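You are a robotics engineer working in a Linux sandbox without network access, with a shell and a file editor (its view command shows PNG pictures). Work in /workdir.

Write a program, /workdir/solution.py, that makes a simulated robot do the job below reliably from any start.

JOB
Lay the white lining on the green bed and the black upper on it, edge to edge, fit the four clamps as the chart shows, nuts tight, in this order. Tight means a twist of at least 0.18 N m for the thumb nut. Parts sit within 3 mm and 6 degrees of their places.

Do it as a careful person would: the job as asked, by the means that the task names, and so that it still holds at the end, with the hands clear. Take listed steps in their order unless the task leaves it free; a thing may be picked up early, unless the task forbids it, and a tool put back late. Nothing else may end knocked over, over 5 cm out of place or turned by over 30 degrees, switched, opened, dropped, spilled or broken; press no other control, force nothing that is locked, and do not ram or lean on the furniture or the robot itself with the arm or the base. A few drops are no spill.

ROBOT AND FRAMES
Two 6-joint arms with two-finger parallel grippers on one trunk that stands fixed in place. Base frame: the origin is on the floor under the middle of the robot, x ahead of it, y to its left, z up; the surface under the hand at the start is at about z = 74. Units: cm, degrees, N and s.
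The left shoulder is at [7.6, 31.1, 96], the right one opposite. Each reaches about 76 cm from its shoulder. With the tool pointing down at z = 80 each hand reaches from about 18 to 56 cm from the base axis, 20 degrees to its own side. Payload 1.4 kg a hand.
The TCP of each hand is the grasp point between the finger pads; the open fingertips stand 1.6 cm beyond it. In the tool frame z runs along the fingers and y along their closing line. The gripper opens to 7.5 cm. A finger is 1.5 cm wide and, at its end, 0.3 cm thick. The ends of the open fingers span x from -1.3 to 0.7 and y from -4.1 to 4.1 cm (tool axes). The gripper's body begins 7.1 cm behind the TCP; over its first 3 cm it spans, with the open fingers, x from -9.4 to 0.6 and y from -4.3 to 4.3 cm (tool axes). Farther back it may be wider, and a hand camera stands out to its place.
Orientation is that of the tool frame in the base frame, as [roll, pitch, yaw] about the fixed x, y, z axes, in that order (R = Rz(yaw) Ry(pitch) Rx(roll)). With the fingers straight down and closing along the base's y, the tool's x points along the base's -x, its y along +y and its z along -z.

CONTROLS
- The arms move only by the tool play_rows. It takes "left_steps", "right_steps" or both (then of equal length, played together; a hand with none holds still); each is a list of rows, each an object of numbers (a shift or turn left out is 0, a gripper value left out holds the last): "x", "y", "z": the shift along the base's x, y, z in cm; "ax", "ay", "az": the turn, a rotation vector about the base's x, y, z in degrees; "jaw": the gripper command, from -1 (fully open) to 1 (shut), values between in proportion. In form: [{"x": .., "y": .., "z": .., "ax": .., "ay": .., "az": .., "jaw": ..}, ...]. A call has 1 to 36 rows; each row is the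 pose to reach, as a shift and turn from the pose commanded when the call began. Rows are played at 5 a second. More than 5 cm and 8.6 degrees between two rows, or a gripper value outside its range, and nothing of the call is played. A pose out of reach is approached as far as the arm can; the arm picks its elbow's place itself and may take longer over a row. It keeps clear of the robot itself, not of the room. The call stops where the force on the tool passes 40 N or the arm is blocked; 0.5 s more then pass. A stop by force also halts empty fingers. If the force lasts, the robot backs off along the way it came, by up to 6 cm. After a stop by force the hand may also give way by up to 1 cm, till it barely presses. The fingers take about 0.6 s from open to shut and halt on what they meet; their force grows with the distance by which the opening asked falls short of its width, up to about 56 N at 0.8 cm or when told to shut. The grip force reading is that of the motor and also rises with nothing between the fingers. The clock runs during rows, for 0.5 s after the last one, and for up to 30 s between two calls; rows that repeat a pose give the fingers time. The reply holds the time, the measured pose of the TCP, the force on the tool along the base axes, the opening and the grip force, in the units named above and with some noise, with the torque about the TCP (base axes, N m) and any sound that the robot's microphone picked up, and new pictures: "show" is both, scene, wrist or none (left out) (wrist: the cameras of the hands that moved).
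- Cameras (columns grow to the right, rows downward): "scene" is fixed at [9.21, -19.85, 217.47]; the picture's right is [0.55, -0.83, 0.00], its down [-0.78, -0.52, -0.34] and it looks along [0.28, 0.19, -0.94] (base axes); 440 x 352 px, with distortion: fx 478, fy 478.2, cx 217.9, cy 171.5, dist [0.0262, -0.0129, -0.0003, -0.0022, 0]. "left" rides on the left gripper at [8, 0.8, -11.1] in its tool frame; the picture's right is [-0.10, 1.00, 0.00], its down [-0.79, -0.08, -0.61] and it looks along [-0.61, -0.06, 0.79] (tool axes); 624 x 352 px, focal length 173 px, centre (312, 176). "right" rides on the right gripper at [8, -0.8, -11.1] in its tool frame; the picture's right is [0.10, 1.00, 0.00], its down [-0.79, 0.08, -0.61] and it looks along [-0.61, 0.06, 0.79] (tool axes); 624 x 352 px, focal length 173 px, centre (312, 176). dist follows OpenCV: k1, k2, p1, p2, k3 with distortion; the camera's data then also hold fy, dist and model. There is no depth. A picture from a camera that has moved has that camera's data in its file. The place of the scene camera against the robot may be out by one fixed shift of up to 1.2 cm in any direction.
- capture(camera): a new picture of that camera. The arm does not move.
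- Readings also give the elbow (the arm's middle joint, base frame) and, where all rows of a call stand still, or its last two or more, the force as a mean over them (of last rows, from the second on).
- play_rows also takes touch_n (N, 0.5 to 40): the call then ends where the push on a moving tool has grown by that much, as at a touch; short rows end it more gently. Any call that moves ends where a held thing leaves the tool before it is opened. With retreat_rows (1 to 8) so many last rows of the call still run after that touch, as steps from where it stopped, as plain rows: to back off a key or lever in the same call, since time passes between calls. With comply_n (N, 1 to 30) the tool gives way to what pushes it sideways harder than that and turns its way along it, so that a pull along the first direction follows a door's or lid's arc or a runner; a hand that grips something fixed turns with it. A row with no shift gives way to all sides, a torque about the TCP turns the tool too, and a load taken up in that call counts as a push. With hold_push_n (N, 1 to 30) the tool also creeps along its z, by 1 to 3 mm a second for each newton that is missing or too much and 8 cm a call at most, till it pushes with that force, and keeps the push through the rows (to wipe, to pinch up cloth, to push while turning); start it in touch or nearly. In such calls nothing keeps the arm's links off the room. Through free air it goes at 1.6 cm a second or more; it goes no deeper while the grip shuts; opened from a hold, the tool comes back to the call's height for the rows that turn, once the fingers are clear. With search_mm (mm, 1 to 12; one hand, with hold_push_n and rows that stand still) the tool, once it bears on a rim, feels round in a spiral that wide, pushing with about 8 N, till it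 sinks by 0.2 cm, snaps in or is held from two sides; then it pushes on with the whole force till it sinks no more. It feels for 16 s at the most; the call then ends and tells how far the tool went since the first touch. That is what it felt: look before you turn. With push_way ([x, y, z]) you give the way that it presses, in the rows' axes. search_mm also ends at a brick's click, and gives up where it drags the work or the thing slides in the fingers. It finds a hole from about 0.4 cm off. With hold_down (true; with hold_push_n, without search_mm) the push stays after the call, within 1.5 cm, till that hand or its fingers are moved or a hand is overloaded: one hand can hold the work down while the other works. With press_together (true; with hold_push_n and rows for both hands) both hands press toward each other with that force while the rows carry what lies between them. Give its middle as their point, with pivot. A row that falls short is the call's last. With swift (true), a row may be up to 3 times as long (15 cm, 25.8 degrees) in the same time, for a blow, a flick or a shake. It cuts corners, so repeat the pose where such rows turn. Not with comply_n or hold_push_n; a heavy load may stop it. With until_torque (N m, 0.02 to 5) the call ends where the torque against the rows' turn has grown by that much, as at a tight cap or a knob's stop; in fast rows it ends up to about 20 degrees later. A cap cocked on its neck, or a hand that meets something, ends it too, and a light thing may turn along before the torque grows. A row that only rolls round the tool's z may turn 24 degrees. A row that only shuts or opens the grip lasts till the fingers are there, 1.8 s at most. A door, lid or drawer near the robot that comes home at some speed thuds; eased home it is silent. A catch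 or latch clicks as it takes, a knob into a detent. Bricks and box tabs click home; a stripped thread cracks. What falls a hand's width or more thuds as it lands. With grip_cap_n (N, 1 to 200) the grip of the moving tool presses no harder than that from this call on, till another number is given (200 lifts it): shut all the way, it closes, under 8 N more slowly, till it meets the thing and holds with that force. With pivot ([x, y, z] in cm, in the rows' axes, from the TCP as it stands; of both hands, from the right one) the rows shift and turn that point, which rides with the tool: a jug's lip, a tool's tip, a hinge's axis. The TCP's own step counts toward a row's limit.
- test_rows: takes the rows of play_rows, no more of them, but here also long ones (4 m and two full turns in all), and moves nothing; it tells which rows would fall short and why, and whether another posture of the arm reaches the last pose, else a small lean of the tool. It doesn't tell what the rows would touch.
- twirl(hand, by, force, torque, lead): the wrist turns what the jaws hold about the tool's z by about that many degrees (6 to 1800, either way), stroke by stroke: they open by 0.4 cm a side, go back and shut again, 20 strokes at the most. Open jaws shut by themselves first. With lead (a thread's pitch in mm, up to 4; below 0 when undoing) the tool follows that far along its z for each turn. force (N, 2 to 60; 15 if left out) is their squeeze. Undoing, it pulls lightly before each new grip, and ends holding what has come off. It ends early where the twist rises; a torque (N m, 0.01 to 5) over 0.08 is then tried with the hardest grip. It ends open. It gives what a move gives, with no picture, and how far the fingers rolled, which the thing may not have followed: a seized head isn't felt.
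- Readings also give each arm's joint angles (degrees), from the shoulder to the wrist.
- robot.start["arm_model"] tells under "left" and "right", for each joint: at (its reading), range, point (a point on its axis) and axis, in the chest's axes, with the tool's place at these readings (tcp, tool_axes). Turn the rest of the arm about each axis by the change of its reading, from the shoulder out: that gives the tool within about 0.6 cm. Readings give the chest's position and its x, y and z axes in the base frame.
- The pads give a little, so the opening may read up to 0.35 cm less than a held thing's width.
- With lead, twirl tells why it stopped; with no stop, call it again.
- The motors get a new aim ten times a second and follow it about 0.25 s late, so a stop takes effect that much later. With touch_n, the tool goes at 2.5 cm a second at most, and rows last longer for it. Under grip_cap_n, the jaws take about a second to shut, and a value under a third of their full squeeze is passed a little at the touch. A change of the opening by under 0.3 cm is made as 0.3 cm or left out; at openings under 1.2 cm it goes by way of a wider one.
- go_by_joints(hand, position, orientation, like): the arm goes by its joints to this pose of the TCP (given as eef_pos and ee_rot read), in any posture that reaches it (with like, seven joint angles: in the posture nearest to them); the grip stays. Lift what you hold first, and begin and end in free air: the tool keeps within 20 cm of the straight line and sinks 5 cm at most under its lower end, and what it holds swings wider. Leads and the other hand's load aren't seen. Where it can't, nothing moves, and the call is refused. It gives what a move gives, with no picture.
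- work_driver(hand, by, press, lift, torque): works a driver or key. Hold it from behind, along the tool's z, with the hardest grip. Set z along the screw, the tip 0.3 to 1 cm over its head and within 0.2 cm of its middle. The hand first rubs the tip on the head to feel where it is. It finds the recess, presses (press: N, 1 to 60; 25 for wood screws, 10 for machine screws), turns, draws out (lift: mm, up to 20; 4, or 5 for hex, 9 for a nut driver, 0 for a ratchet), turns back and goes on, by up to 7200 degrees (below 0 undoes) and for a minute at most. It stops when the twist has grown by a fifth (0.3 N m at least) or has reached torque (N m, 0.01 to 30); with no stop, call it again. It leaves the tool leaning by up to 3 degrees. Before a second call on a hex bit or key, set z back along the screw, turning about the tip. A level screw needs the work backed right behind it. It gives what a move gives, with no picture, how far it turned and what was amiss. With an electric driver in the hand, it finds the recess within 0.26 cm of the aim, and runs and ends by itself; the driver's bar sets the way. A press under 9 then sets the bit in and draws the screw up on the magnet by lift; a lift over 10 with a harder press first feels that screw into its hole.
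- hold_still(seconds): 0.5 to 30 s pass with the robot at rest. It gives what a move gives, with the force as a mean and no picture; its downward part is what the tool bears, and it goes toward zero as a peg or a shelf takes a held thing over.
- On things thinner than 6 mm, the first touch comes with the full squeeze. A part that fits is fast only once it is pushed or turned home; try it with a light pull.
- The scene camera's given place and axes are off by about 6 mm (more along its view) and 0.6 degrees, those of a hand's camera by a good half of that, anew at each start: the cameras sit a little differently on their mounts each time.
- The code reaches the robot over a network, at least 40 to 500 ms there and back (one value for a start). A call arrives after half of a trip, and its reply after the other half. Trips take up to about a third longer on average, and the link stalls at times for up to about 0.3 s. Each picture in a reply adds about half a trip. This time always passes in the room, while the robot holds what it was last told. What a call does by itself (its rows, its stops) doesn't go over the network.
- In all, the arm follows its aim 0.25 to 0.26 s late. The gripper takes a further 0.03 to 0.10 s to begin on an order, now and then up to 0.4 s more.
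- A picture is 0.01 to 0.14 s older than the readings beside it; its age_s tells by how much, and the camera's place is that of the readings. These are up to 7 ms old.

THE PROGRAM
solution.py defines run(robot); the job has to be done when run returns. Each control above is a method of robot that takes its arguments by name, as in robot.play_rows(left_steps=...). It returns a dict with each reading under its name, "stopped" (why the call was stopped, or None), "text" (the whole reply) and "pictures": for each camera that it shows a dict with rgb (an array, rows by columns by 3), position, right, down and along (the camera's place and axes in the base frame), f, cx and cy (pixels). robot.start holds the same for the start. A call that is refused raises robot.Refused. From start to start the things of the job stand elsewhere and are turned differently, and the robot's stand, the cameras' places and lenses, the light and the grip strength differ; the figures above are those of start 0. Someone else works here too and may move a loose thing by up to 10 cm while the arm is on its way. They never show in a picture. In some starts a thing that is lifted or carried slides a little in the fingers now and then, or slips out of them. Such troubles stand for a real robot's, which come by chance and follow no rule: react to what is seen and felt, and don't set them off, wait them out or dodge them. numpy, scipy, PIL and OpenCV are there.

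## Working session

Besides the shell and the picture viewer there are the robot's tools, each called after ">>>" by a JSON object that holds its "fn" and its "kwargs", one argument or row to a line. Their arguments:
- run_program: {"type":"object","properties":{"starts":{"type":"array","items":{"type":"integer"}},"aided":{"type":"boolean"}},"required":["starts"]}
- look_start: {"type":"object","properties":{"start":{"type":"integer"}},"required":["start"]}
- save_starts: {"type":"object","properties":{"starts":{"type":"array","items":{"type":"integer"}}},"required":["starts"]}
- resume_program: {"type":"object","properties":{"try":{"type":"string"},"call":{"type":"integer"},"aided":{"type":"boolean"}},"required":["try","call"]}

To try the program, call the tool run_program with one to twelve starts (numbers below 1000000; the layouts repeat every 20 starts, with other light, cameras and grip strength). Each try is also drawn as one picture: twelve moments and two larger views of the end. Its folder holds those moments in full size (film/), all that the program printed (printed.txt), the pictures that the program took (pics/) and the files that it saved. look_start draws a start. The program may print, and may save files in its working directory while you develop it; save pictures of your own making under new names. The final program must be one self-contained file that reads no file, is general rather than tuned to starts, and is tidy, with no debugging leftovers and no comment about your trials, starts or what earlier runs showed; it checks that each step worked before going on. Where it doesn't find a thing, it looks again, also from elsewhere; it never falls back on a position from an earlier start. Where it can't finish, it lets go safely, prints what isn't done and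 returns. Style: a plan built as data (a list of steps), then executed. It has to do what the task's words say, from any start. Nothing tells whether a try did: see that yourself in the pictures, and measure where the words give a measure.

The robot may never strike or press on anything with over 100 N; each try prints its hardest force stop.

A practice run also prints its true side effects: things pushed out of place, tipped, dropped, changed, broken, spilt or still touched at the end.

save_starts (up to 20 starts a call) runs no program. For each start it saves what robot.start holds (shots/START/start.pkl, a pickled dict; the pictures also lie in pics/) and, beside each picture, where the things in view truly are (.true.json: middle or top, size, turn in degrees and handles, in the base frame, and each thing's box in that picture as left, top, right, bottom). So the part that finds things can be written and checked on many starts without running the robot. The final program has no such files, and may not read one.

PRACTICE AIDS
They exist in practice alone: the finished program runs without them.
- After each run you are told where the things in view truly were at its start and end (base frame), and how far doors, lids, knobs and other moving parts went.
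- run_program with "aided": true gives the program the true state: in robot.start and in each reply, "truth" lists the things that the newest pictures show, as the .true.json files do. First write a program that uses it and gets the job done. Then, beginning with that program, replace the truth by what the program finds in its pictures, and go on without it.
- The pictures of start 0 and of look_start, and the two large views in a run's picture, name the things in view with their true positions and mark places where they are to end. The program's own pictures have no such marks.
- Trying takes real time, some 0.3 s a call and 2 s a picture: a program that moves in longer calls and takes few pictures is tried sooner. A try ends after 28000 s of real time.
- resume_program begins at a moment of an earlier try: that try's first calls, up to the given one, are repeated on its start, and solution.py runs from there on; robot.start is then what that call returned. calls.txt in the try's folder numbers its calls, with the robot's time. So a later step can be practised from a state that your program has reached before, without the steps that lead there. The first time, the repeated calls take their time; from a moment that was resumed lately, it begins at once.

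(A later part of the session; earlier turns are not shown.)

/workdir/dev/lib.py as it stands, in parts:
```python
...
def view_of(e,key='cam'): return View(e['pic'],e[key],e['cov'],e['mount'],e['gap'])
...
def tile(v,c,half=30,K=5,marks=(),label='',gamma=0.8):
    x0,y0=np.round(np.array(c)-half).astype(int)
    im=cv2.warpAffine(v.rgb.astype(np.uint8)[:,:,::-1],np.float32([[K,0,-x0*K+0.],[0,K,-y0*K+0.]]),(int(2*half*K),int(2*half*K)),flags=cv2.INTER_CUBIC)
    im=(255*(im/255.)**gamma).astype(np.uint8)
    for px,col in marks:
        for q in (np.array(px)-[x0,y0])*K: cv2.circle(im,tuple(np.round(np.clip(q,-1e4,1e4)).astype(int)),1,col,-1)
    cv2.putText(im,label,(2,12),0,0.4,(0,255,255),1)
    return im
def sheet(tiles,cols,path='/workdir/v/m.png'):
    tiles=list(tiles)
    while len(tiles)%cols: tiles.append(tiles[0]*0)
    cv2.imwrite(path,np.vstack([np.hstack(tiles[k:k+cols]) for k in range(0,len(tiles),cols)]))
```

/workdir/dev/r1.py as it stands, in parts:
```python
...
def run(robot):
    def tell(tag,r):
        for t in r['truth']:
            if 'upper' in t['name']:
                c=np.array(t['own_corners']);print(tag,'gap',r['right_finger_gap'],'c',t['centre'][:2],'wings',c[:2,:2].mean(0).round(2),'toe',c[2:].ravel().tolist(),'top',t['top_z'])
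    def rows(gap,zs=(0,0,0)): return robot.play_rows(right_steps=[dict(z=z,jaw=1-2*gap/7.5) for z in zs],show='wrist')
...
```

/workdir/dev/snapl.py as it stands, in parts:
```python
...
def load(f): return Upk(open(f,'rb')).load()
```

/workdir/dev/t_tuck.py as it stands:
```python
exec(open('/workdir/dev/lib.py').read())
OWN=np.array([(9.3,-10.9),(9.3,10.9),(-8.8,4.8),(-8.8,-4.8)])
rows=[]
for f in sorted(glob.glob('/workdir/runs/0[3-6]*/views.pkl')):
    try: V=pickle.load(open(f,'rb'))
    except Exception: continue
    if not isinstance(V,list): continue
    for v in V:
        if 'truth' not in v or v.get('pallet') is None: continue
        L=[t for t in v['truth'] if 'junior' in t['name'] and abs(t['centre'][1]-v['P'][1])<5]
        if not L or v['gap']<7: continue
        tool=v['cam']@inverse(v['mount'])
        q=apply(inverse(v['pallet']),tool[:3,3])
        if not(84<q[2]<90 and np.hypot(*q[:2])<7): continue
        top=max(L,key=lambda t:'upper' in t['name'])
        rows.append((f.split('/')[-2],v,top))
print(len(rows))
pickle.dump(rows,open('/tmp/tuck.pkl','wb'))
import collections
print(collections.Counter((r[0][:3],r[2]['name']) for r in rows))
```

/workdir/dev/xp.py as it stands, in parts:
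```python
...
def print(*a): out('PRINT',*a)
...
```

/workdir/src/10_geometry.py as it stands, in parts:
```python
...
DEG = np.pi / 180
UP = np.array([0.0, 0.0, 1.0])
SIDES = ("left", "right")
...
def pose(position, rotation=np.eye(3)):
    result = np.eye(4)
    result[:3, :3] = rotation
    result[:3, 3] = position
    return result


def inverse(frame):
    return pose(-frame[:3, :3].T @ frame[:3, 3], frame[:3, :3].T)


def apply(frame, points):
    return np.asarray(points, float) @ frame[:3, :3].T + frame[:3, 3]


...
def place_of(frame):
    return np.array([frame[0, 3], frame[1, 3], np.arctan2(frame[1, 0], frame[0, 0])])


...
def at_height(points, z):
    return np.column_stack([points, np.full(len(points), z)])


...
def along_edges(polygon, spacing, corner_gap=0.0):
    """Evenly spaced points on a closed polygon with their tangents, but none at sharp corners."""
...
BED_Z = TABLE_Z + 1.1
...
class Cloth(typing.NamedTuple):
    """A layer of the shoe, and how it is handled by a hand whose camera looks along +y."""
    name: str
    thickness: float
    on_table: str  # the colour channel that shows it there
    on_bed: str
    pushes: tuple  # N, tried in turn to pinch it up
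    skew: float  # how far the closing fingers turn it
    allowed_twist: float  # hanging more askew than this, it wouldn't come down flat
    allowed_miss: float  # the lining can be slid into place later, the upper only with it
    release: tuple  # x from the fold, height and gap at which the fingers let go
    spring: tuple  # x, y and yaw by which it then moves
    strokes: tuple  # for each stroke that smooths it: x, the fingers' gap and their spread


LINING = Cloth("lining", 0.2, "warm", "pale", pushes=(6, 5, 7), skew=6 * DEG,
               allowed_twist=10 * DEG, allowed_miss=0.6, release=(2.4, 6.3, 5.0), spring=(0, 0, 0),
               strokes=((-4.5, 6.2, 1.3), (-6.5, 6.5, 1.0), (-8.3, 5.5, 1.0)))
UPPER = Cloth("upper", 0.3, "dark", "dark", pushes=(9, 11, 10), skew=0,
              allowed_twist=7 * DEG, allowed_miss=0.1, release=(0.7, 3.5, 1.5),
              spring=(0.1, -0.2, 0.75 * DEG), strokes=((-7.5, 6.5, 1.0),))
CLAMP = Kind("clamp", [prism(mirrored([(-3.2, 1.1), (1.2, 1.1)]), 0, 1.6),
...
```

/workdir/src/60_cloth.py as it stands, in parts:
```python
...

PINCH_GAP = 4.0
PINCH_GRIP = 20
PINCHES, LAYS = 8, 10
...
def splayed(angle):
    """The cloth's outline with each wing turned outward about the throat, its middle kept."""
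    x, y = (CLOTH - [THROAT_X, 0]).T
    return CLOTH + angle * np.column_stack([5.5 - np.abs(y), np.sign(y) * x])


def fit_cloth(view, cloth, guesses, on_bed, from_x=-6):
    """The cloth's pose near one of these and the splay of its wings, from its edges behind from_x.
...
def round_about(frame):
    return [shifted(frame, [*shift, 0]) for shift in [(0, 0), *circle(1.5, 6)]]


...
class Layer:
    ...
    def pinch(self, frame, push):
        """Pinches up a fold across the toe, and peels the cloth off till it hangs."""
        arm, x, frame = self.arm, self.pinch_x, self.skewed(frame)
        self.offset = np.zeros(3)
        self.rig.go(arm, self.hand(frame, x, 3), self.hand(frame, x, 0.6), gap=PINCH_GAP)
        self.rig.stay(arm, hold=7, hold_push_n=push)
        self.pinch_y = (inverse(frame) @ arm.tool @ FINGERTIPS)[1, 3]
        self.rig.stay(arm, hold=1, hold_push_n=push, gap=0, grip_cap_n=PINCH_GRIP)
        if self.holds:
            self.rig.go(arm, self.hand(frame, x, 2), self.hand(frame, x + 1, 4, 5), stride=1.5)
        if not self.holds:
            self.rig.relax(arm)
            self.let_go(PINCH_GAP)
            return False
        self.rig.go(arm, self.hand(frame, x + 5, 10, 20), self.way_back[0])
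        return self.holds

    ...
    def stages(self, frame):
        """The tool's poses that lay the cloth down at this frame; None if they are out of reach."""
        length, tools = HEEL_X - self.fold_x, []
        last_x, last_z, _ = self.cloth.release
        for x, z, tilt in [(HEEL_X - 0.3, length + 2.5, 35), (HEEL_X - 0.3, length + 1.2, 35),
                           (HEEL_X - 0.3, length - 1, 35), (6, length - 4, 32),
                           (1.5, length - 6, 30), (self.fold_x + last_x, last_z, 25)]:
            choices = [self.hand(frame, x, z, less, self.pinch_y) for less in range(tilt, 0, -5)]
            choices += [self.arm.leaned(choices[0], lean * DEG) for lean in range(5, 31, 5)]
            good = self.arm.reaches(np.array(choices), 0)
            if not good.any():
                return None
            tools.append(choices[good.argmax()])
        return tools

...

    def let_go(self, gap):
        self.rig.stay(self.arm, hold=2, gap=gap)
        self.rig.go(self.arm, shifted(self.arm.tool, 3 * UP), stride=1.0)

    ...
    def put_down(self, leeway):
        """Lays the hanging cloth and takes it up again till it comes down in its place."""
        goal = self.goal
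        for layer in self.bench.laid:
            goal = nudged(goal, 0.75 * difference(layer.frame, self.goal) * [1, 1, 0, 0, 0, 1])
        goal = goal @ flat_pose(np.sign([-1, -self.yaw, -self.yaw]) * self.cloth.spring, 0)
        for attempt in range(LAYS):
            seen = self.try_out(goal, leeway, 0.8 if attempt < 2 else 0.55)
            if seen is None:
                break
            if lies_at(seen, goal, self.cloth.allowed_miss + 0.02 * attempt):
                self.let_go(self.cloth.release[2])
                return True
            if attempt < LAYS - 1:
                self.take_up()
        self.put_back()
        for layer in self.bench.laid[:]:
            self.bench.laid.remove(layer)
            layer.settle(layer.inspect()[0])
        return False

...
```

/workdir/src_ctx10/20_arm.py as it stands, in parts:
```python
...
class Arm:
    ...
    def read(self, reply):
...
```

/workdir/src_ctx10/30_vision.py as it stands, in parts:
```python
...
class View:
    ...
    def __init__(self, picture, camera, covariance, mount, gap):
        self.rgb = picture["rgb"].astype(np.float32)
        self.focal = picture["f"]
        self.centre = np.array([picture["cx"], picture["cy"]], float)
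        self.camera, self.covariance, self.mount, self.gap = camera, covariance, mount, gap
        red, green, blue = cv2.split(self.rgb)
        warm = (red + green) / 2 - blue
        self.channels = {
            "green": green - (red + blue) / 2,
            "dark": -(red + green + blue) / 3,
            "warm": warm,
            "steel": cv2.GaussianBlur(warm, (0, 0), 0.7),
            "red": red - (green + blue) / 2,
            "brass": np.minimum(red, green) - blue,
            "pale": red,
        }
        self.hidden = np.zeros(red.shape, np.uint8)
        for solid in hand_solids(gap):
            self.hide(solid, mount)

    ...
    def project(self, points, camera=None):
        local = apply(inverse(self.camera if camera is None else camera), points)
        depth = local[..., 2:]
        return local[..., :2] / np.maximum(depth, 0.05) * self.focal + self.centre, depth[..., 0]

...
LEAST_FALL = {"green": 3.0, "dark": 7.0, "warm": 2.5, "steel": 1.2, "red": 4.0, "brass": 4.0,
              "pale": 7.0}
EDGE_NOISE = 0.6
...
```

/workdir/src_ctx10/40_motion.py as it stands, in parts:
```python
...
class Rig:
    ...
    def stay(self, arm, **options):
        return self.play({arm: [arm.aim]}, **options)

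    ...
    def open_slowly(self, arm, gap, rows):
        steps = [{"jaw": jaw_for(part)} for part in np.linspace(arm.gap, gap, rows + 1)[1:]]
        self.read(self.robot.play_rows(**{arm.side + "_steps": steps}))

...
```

```bash
cd /workdir && python3 - <<'EOF'
p='src/10_geometry.py';s=open(p).read()
s=s.replace("release: tuple  # x from the fold, height and gap at which the fingers let go","release: tuple  # x from the fold and height at which the fingers let go")
s=s.replace("release=(2.4, 6.3, 5.0)","release=(2.4, 6.3)").replace("release=(0.7, 3.5, 1.5)","release=(0.7, 3.5)").replace("spring=(0.1, -0.2, 0.75 * DEG)","spring=(0.12, -0.14, 0.6 * DEG)")
open(p,'w').write(s)
p='src/60_cloth.py';s=open(p).read()
s=s.replace("PINCH_GAP = 4.0\n","PINCH_GAP, RELEASE_GAP = 4.0, 5.0\n").replace("last_x, last_z, _ = self","last_x, last_z = self")
s=s.replace('''    def let_go(self, gap):
        self.rig.stay(self.arm, hold=2, gap=gap)
''','''    def let_go(self):
        self.rig.open_slowly(self.arm, RELEASE_GAP, 6)
        self.rig.stay(self.arm, hold=1)
''').replace("self.let_go(self.cloth.release[2])","self.let_go()").replace("self.let_go(PINCH_GAP)","self.let_go()")
open(p,'w').write(s)
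EOF
sed -i "s/0\[3-6\]\*/06[6-8]*/" dev/t_tuck.py; python3 dev/t_tuck.py | head -1
cat > dev/t_insp.py <<'EOF'
exec(open('/workdir/dev/lib.py').read())
OWN=np.array([(9.3,-10.9),(9.3,10.9),(-8.8,4.8),(-8.8,-4.8)])
rows=pickle.load(open('/tmp/tuck.pkl','rb'))
import collections
E=collections.defaultdict(list)
for run,v,t in rows:
    cloth=LINING if 'lining' in t['name'] else UPPER
    view=view_of(v)
    goal=v['pallet']@pose(UP*(BED_Z+0.2*(cloth is UPPER)))
    c=np.array(t['centre'][:2])-v['P'][:2]-[1,0]
    o=np.array(t['own_corners'])[:,:2]-v['P'][:2];m=OWN.mean(0);s=(OWN-m).T@(o-o.mean(0));yaw=np.arctan2(s[0,1]-s[1,0],s[0,0]+s[1,1])
    if np.hypot(*c)>0.45: continue
    for fx in (-6,-11):
        fr,sp=fit_cloth(view,cloth,round_about(goal),True,fx)
        if fr is None: continue
        e=place_of(inverse(goal)@fr@pose([1,0,0]))-[1,0,0]-[*c,yaw];e[2]/=DEG
        E[cloth.name,v['side'],fx].append((run[1:].replace('_start',':'),e))
for k in sorted(E):
    a=np.array([e for _,e in E[k]]);print(k,len(a),'mean',a.mean(0),'sd',a.std(0),'max',abs(a).max(0))
by=collections.defaultdict(list)
for side in SIDES:
  for r,e in E['upper',side,-6]: by[r,side[0]].append(e)
print(' '.join('%s%s %s'%(*k,np.mean(by[k],0).round(2)) for k in by).replace('0.','.'))
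EOF
python3 dev/t_insp.py
```

```text
104
('lining', 'left', -11) 28 mean [ 0.25 -0.   -0.1 ] sd [0.25 0.06 0.79] max [0.76 0.12 2.09]
('lining', 'left', -6) 28 mean [ 0.02 -0.02 -0.03] sd [0.03 0.06 0.65] max [0.08 0.13 1.72]
('lining', 'right', -11) 14 mean [ 0.3   0.08 -0.24] sd [0.12 0.09 1.22] max [0.46 0.29 2.31]
('lining', 'right', -6) 14 mean [ 0.04  0.07 -0.53] sd [0.03 0.07 0.63] max [0.11 0.29 2.18]
('upper', 'left', -11) 7 mean [-0.02  0.03 -0.57] sd [0.16 0.1  0.76] max [0.34 0.21 2.2 ]
('upper', 'left', -6) 7 mean [ 0.01 -0.05 -0.28] sd [0.02 0.08 0.55] max [0.04 0.16 1.07]
('upper', 'right', -11) 33 mean [-0.02 -0.02  0.27] sd [0.1  0.1  0.85] max [0.24 0.21 1.46]
('upper', 'right', -6) 33 mean [ 0.01 -0.02  0.32] sd [0.04 0.08 0.54] max [0.08 0.21 1.3 ]
66:19l [-.01 -.13  .3 ] 67:119l [ .02  .06 -.99] 68:110l [ .04 -.02 -.44] 66:0r [ .03  .09 -.08] 66:13r [ .04  .03 -.03] 66:2r [ .01  .04 -.45] 66:3r [.03 .02 .04] 67:100r [ .02 -.16  1.11] 67:102r [-.02 -.05  .56] 67:103r [ .01 -.07  .48] 67:113r [ .04  .02 -.08] 68:101r [-.    .08 -.24] 68:105r [ .02 -.17  1.09] 68:106r [ .03 -.03  .09] 68:107r [ .03 -.08  1.02] 68:108r [-.04  .04  .03] 68:111r [-.03 -.04  .83]
```

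```bash
cd /workdir && cat > dev/t_insp2.py <<'EOF'
exec(open('/workdir/dev/lib.py').read())
rows=pickle.load(open('/tmp/tuck.pkl','rb'))
tiles=[]
for want in ('068_start105','067_start100','068_start106'):
    run,v,t=[r for r in rows if r[0]==want and 'upper' in r[2]['name']][-1]
    view=view_of(v);goal=v['pallet']@pose(UP*(BED_Z+0.2))
    fr,sp=fit_cloth(view,UPPER,round_about(goal),True)
    o=np.array(t['own_corners']);o=apply(v['pallet'],o-[*v['P'][:2],0])
    pts,_=along_edges(splayed(sp),0.8)
    px=view.project(apply(fr,at_height(pts,0.3)))[0]
    c=(px.min(0)+px.max(0))/2
    tiles.append(tile(view,c,half=100,K=3,marks=[(px,(0,0,255)),(view.project(o)[0],(0,255,255))],label=run,gamma=0.6))
sheet(tiles,3,'/tmp/m.png')
EOF
python3 dev/t_insp2.py
```

```text
(no output)
```

View /tmp/m.png

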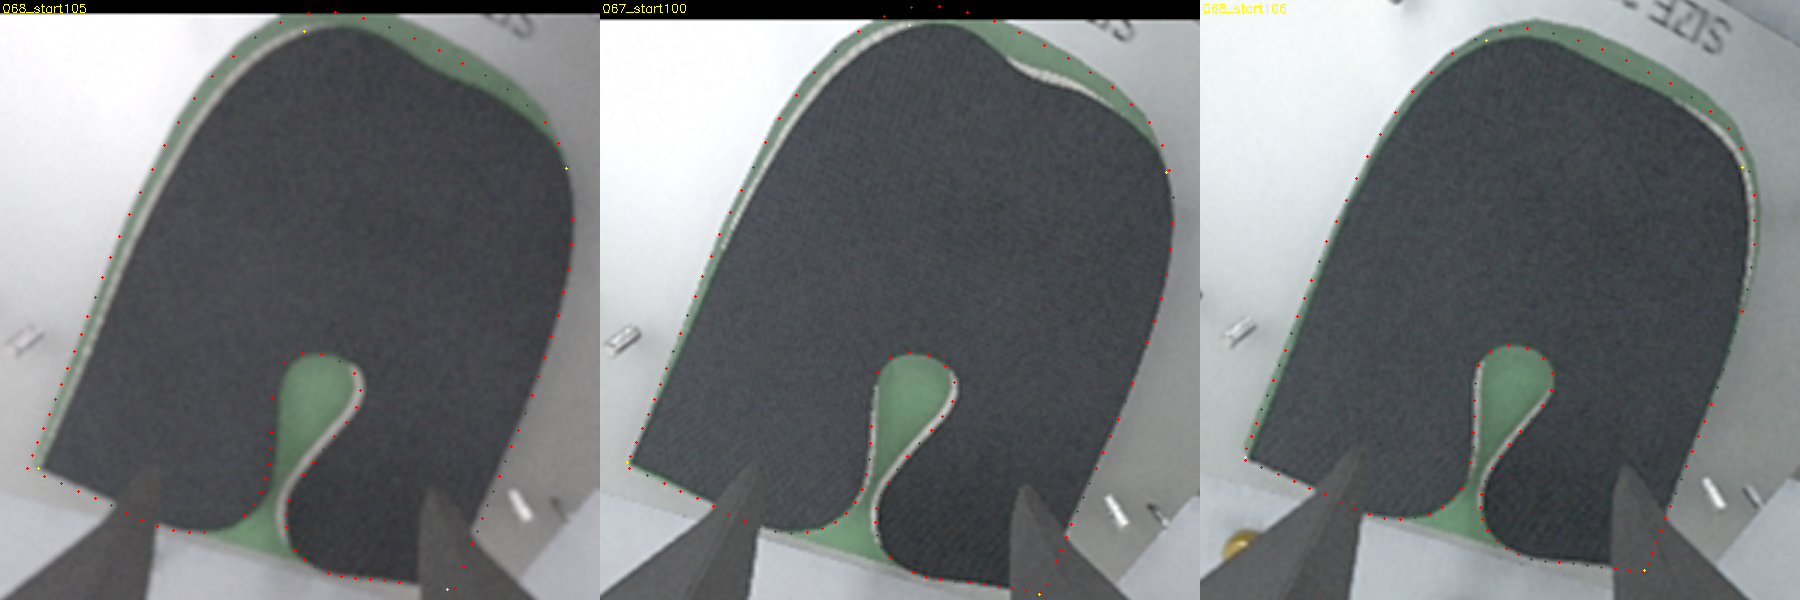

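```bash
cd /workdir && python3 - <<'EOF'
p='src/30_vision.py';s=open(p).read()
s=s.replace('''        warm = (red + green) / 2 - blue
        self.channels = {
            "green": green - (red + blue) / 2,
            "dark": -(red + green + blue) / 3,
''','''        dark, warm = -(red + green + blue) / 3, (red + green) / 2 - blue
        self.channels = {
            "green": green - (red + blue) / 2,
            "dark": dark,
            "black": dark - KB * (green - (red + blue) / 2),
''').replace('"pale": 7.0}','"pale": 7.0, "black": 7.0}\nKB = 2')
open(p,'w').write(s)
p='src/10_geometry.py';s=open(p).read()
s=s.replace('0.3, "dark", "dark"','0.3, "dark", "black"')
open(p,'w').write(s)
EOF
cat > dev/t_insp.py <<'EOF'
exec(open('/workdir/dev/lib.py').read())
OWN=np.array([(9.3,-10.9),(9.3,10.9),(-8.8,4.8),(-8.8,-4.8)])
rows=pickle.load(open('/tmp/tuck.pkl','rb'))
for KB in (0,1,1.5,2,3):
  E=[]
  for run,v,t in rows:
    if 'upper' not in t['name']: continue
    view=view_of(v)
    goal=v['pallet']@pose(UP*(BED_Z+0.2))
    c=np.array(t['centre'][:2])-v['P'][:2]-[1,0]
    o=np.array(t['own_corners'])[:,:2]-v['P'][:2];m=OWN.mean(0);s=(OWN-m).T@(o-o.mean(0));yaw=np.arctan2(s[0,1]-s[1,0],s[0,0]+s[1,1])
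    fr,sp=fit_cloth(view,UPPER,round_about(goal),True)
    if fr is None: print('none');continue
    e=place_of(inverse(goal)@fr@pose([1,0,0]))-[1,0,0]-[*c,yaw];e[2]/=DEG
    E.append(np.r_[e,sp/DEG])
  a=np.array(E);print(KB,len(a),'mean',a.mean(0),'sd',a.std(0),'max',abs(a).max(0))
EOF
python3 dev/t_insp.py
```

```text
0 46 mean [ 0.01 -0.01  0.17  0.37] sd [0.04 0.08 0.56 0.26] max [0.09 0.21 1.3  1.2 ]
1 46 mean [0.01 0.   0.17 0.36] sd [0.04 0.07 0.48 0.24] max [0.09 0.16 1.53 0.8 ]
1.5 46 mean [0.02 0.01 0.15 0.34] sd [0.04 0.08 0.46 0.24] max [0.09 0.16 1.59 0.8 ]
2 46 mean [0.02 0.02 0.1  0.33] sd [0.04 0.07 0.37 0.23] max [0.09 0.16 0.99 0.8 ]
3 46 mean [0.02 0.03 0.02 0.3 ] sd [0.04 0.07 0.31 0.24] max [0.08 0.16 0.73 0.8 ]
```

```bash
cd /workdir && ls src dev && wc -l src/*.py && cat src/30_vision.py
```

```text
dev:
C49.npy
__pycache__
ba.pkl
ba.py
ck.sh
cl.sh
cl2.sh
clampfit.py
cs.sh
e1.py
e10.py
e11.py
e2.py
e3.py
e4.py
e5.py
e6.py
e7.py
e8.py
e9.py
e_common.py
exp_base.py
fingers.py
fingers2.py
fric.py
geo0.py
hand.py
harness.py
kcal.py
kcal2.py
kin0.py
last.sh
layouts.py
lib.py
lib0.py
mont.py
pk.sh
pl.sh
r1.py
resume.txt
snapl.py
studs.py
sum.sh
survey.py
t_app.py
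t_chart.py
t_dbg.py
t_far.py
t_far2.py
t_flat.py
t_held.py
t_held2.py
t_insp.py
t_insp2.py
t_lay.py
t_lay2.py
t_near.py
t_parts.py
t_plan.py
t_plate.py
t_reach.py
t_scan.py
t_shape.py
t_splay.py
t_tint.py
t_tuck.py
t_tuck2.py
t_tuck3.py
t_twist.py
t_where.py
t_z.py
up.py
variant.txt
vw.py
x1.py
x10.py
x11.py
x12.py
x13.py
x14.py
x15.py
x16.py
x2.py
x20.py
x21.py
x22.py
x23.py
x24.py
x25.py
x3.py
x4.py
x5.py
x6.py
x7.py
x8.py
x9.py
xc.py
xk.py
xp.py

src:
10_geometry.py
20_arm.py
30_vision.py
32_parts.py
40_motion.py
50_bench.py
60_cloth.py
70_parts.py
75_fitter.py
90_plan.py
   222 src/10_geometry.py
   271 src/20_arm.py
   272 src/30_vision.py
   180 src/32_parts.py
   184 src/40_motion.py
   251 src/50_bench.py
   376 src/60_cloth.py
   165 src/70_parts.py
   349 src/75_fitter.py
    39 src/90_plan.py
  2309 total


# ---------------------------------------------------------------- pictures

def hand_solids(gap):
    """Convex point sets in the tool frame that make up the hand as its camera sees it."""
    finger = np.vstack([FINGER, [(-5.5, 0, -5.3), (0.7, 0, -5.3), (0.7, 2.6, -6.6)]])
    finger = finger + [0, gap / 2, 0]
    body = [(x, y, z) for x in (-9, 0.9) for y in (-5.0, 5.0) for z in (-5.9, -12)]
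    return [finger, finger * [1, -1, 1], np.array(body)]


class View:
    """A hand camera's picture, with the camera's pose as far as it is known."""

    def __init__(self, picture, camera, covariance, mount, gap):
        self.rgb = picture["rgb"].astype(np.float32)
        self.focal = picture["f"]
        self.centre = np.array([picture["cx"], picture["cy"]], float)
        self.camera, self.covariance, self.mount, self.gap = camera, covariance, mount, gap
        red, green, blue = cv2.split(self.rgb)
        dark, warm = -(red + green + blue) / 3, (red + green) / 2 - blue
        self.channels = {
            "green": green - (red + blue) / 2,
            "dark": dark,
            "black": dark - KB * (green - (red + blue) / 2),
            "warm": warm,
            "steel": cv2.GaussianBlur(warm, (0, 0), 0.7),
            "red": red - (green + blue) / 2,
            "brass": np.minimum(red, green) - blue,
            "pale": red,
        }
        self.hidden = np.zeros(red.shape, np.uint8)
        for solid in hand_solids(gap):
            self.hide(solid, mount)

    @property
    def tool(self):
        return self.camera @ inverse(self.mount)

    def hide(self, solid, camera=None, border=3):
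        """Leaves the part of the picture that a convex solid covers out of all searches."""
        pixels, depth = self.project(solid, camera)
        if depth.min() > 0.3:
            hull = cv2.convexHull(np.round(np.clip(pixels, -4000, 4000)).astype(np.int32))
            cv2.fillConvexPoly(self.hidden, hull, 1)
            cv2.polylines(self.hidden, [hull], True, 1, 2 * border)

    def project(self, points, camera=None):
        local = apply(inverse(self.camera if camera is None else camera), points)
        depth = local[..., 2:]
        return local[..., :2] / np.maximum(depth, 0.05) * self.focal + self.centre, depth[..., 0]

    def on_plane(self, pixels, z):
        """Where the rays through these pixels meet a level plane; nan where they don't."""
        flat = (np.asarray(pixels, float) - self.centre) / self.focal
        rays = np.concatenate([flat, np.ones(flat.shape[:-1] + (1,))], -1) @ self.camera[:3, :3].T
        reach = (z - self.camera[2, 3]) / np.where(rays[..., 2:] < -0.05, rays[..., 2:], np.nan)
        return self.camera[:3, 3] + rays * reach

    def shows(self, pixels, masked=True):
        height, width = self.hidden.shape
        inside = ((pixels > 3) & (pixels < [width - 4, height - 4])).all(-1)
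        if not masked:
            return inside
        index = np.clip(np.round(pixels), 0, [width - 1, height - 1]).astype(int)
        return inside & (self.hidden[index[..., 1], index[..., 0]] == 0)

    @staticmethod
    def sample(image, pixels):
        if not pixels.size:
            return np.zeros(pixels.shape[:-1] + image.shape[2:])
        grid = np.ascontiguousarray(pixels, np.float32).reshape(len(pixels), -1, 2)
        values = cv2.remap(image, grid, None, cv2.INTER_LINEAR, borderMode=cv2.BORDER_REPLICATE)
        return values.reshape(pixels.shape[:-1] + image.shape[2:])

    def edges(self, channel, pixels, normals, reach):
        """Along each outward normal, where the channel falls most steeply, and how steeply."""
        runs = np.arange(-reach - 2, reach + 2.01, 0.5)
        across = np.column_stack([-normals[:, 1], normals[:, 0]])
        profile = sum(self.sample(self.channels[channel], (pixels + k * across)[:, None]
                                  + runs[None, :, None] * normals[:, None]) for k in (-1, 0, 1))
        fall = ndimage.gaussian_filter1d(profile / 3, 1.6, axis=1, order=1) * -2
        best = fall[:, 4:-4].argmax(1) + 4
        before, peak, after = (fall[np.arange(len(best)), best + k] for k in (-1, 0, 1))
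        fine = 0.5 * (before - after) / np.minimum(before - 2 * peak + after, -1e-6)
        offsets = runs[best] + 0.5 * np.clip(fine, -1, 1)
        return offsets, np.where((peak >= before) & (peak >= after), peak, 0)

    def tint(self, channel):
        """A colour channel as a share of the brightness, so that shadows count for little."""
        if channel == "dark":
            return -np.log(12 - self.channels["dark"]) / 2
        return self.channels[channel] / (12 - self.channels["dark"])


LEAST_FALL = {"green": 3.0, "dark": 7.0, "warm": 2.5, "steel": 1.2, "red": 4.0, "brass": 4.0,
              "pale": 7.0, "black": 7.0}
KB = 2
EDGE_NOISE = 0.6


class Body:
    """A rigid thing whose outline is sought in a picture.

    Its outline is a function of the eye's position in the body's frame that gives points and
    tangents, running counterclockwise round the thing as the eye sees it. The spread says how
    far its pose may be off, by a step in world axes; without one it is fixed.
    """

    def __init__(self, frame, outline, channel, spread=None, masked=True, check=None):
        self.frame = self.expected = frame
        self.outline, self.channel, self.masked, self.check = outline, channel, masked, check
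        self.spread = None if spread is None else np.maximum(spread, 1e-5)
        self.in_view = self.matched = self.closeness = 0

    def measure(self, view, reach):
        """Finds the outline's edges near where they are expected."""
        self.points, tangents = self.outline(apply(inverse(self.frame), view.camera[:3, 3]))
        world = apply(self.frame, self.points)
        pixels, depth = view.project(world)
        ahead = view.project(apply(self.frame, self.points + 0.02 * tangents))[0] - pixels
        self.normals = unit(np.column_stack([-ahead[:, 1], ahead[:, 0]]))
        self.visible = (depth > 3) & view.shows(pixels, self.masked)
        pixels = np.where(self.visible[:, None], pixels, 0)
        offsets, fall = view.edges(self.channel, pixels, self.normals, reach)
        self.found = pixels + offsets[:, None] * self.normals
        self.good = (self.visible & (fall > LEAST_FALL[self.channel])
                     & view.shows(self.found, self.masked))
        if self.check:
            self.good &= self.check(view, self.found, self.normals)

    def linearise(self, view):
        """Each edge's miss in pixels, with its slopes by the camera's step and by the body's."""
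        world = apply(self.frame, self.points[self.good])
        pixels, depth = view.project(world)
        normals = self.normals[self.good]
        misses = ((self.found[self.good] - pixels) * normals).sum(1)
        inward = -((pixels - view.centre) * normals).sum(1)
        slopes = np.column_stack([normals * view.focal, inward]) / depth[:, None]
        slopes = slopes @ view.camera[:3, :3].T
        by_camera = -np.hstack([slopes, cross(world - view.camera[:3, 3], slopes)])
        by_body = np.hstack([slopes, cross(world - self.frame[:3, 3], slopes)])
        self.in_view, self.matched = self.visible.sum(), (np.abs(misses) < 1.0).sum()
        self.closeness = (1 / (1 + misses ** 2)).sum()
        return misses, by_camera, by_body

    @property
    def match(self):
        return self.matched / max(self.in_view, 1)


def fit(view, bodies, reaches, move_camera=True):
    """Moves the camera and the loose bodies till their outlines lie on the picture's edges.

    Returns what the picture alone says of the camera: a pose and its information matrix.
    """
    loose = [body for body in bodies if body.spread is not None]
    size = 6 + 6 * len(loose)
    expected = view.camera
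    prior = np.linalg.inv(view.covariance) if move_camera else 1e10 * np.eye(6)
    for reach in reaches:
        for body in bodies:
            body.measure(view, reach)
        for _ in range(3):
            normal, pull = np.zeros((size, size)), np.zeros(size)
            for body in bodies:
                misses, by_camera, by_body = body.linearise(view)
                slopes = np.zeros((len(misses), size))
                slopes[:, :6] = by_camera
                if body in loose:
                    own = slice(6 + 6 * loose.index(body), 12 + 6 * loose.index(body))
                    slopes[:, own] = by_body
                    normal[own, own] += np.diag(body.spread ** -2.0)
                    pull[own] += difference(body.expected, body.frame) / body.spread ** 2
                scale = max(0.5, reach / 4)
                weights = 1 / (1 + (misses / scale) ** 2) / max(EDGE_NOISE, scale) ** 2
                normal += slopes.T @ (slopes * weights[:, None])
                pull += slopes.T @ (misses * weights)
            seen = (normal.copy(), pull.copy(), view.camera)
            normal[:6, :6] += prior
            pull[:6] += prior @ difference(expected, view.camera)
            step = np.linalg.solve(normal, pull)
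            view.camera = nudged(view.camera, step[:6])
            for k, body in enumerate(loose):
                body.frame = nudged(body.frame, step[6 + 6 * k:12 + 6 * k])
    if move_camera:
        view.covariance = np.linalg.inv(normal)[:6, :6]
    normal, pull, camera = seen
    share = normal[:6, 6:] @ np.linalg.inv(normal[6:, 6:])
    information = normal[:6, :6] - share @ normal[6:, :6]
    damping = np.diag([1.0] * 3 + [400.0] * 3)
    step = np.linalg.solve(information + damping, pull[:6] - share @ pull[6:])
    return nudged(camera, step), information


def flat_outline(polygon, spacing, wall=0.0, where=None):
    """The top of a flat thing, or the part of it where a test holds.

    On its near side it shows its wall, which is that high; with None that side is left out.
    """
    points, tangents = (at_height(part, 0) for part in along_edges(polygon, spacing, 0.6))
    if where:
        points, tangents = points[where(points)], tangents[where(points)]

    def outline(eye):
        far = cross(points - eye, tangents)[:, 2] > 0
        if wall is None:
            return points[far], tangents[far]
        return points - np.outer(~far, wall * UP), tangents
    return outline


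def finger_outline(gap):
    points, tangents = [], []
    for first, count in ((0, 16), (1, 4), (3, 8), (4, 12)):
        side = FINGER[first + 1] - FINGER[first]
        points += [FINGER[first] + side * k for k in np.linspace(0.15, 0.88, count)]
        tangents += [-unit(side)] * count
    points = np.array(points) + [0, gap / 2, 0]
    mirror = np.array([1, -1, 1])
    both = np.vstack([points, points * mirror]), np.vstack([tangents, tangents * -mirror])
    return lambda eye: both


BED_OUTLINE = flat_outline(BED, 0.6)
PLATE_OUTLINE = flat_outline(PLATE, 1.2, wall=None)


def green_beside(way):
    """A test that keeps the edges with a broad green inside (way -1) or outside (way 1)."""
    def check(view, pixels, normals):
        beside = pixels[:, None] + way * np.array([[1.5], [3.0]]) * normals[:, None]
        return (view.sample(view.tint("green"), beside) > 0.17).all(1)
    return check


def flat_spread(shift, yaw):
    return np.array([shift, shift, 0.01, 0, 0, yaw])


def find_flat(view, image, polygon, z, middle, reach, yaws=np.arange(0, 360, 10) * DEG):
    """Where, within reach of the middle, a flat shape stands out best as bright in the image.

    The image is laid out on the plane, and the shape's inside is compared with a band round it.
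    Gives the place, or None if nothing stands out.
    """
    cell, half = 0.5, 32
    runs = np.arange(-int(reach / cell) - half, int(reach / cell) + half + 1) * cell
    grid = np.stack(np.meshgrid(middle[0] + runs, middle[1] + runs), -1)
    pixels, depth = view.project(np.dstack([grid, np.full(grid.shape[:2], z)]))
    seen = (view.shows(pixels) & (depth > 3)).astype(np.float32)
    values = view.sample(image, pixels)
    layers = cv2.merge([seen, seen * values, seen * values ** 2])
    best = (1.0, None)
    for yaw in yaws:
        corners = polygon @ turn([0, 0, yaw])[:2, :2].T / cell + half
        shape = cv2.fillPoly(np.zeros((2 * half + 1,) * 2, np.float32),
                             [np.round(corners * 16).astype(np.int32)], 1, shift=4)
        share, means, variance = 1, [], 0.02 ** 2
        for area in (shape - cv2.erode(shape, np.ones((9, 9))),
                     cv2.dilate(shape, np.ones((7, 7))) - shape):
            sums = cv2.filter2D(layers, -1, area / area.sum())[half:-half, half:-half]
            count = np.maximum(sums[..., 0], 1e-3)
            means.append(sums[..., 1] / count)
            variance = variance + np.maximum(sums[..., 2] / count - means[-1] ** 2, 0)
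            share = np.minimum(share, count)
        score = (means[0] - means[1]) / np.sqrt(variance) * np.clip(2.5 * share - 0.5, 0, 1)
        if score.max() > best[0]:
            where = np.unravel_index(score.argmax(), score.shape)
            best = (score.max(), np.r_[grid[half:-half, half:-half][where], yaw])
    return best[1]
```

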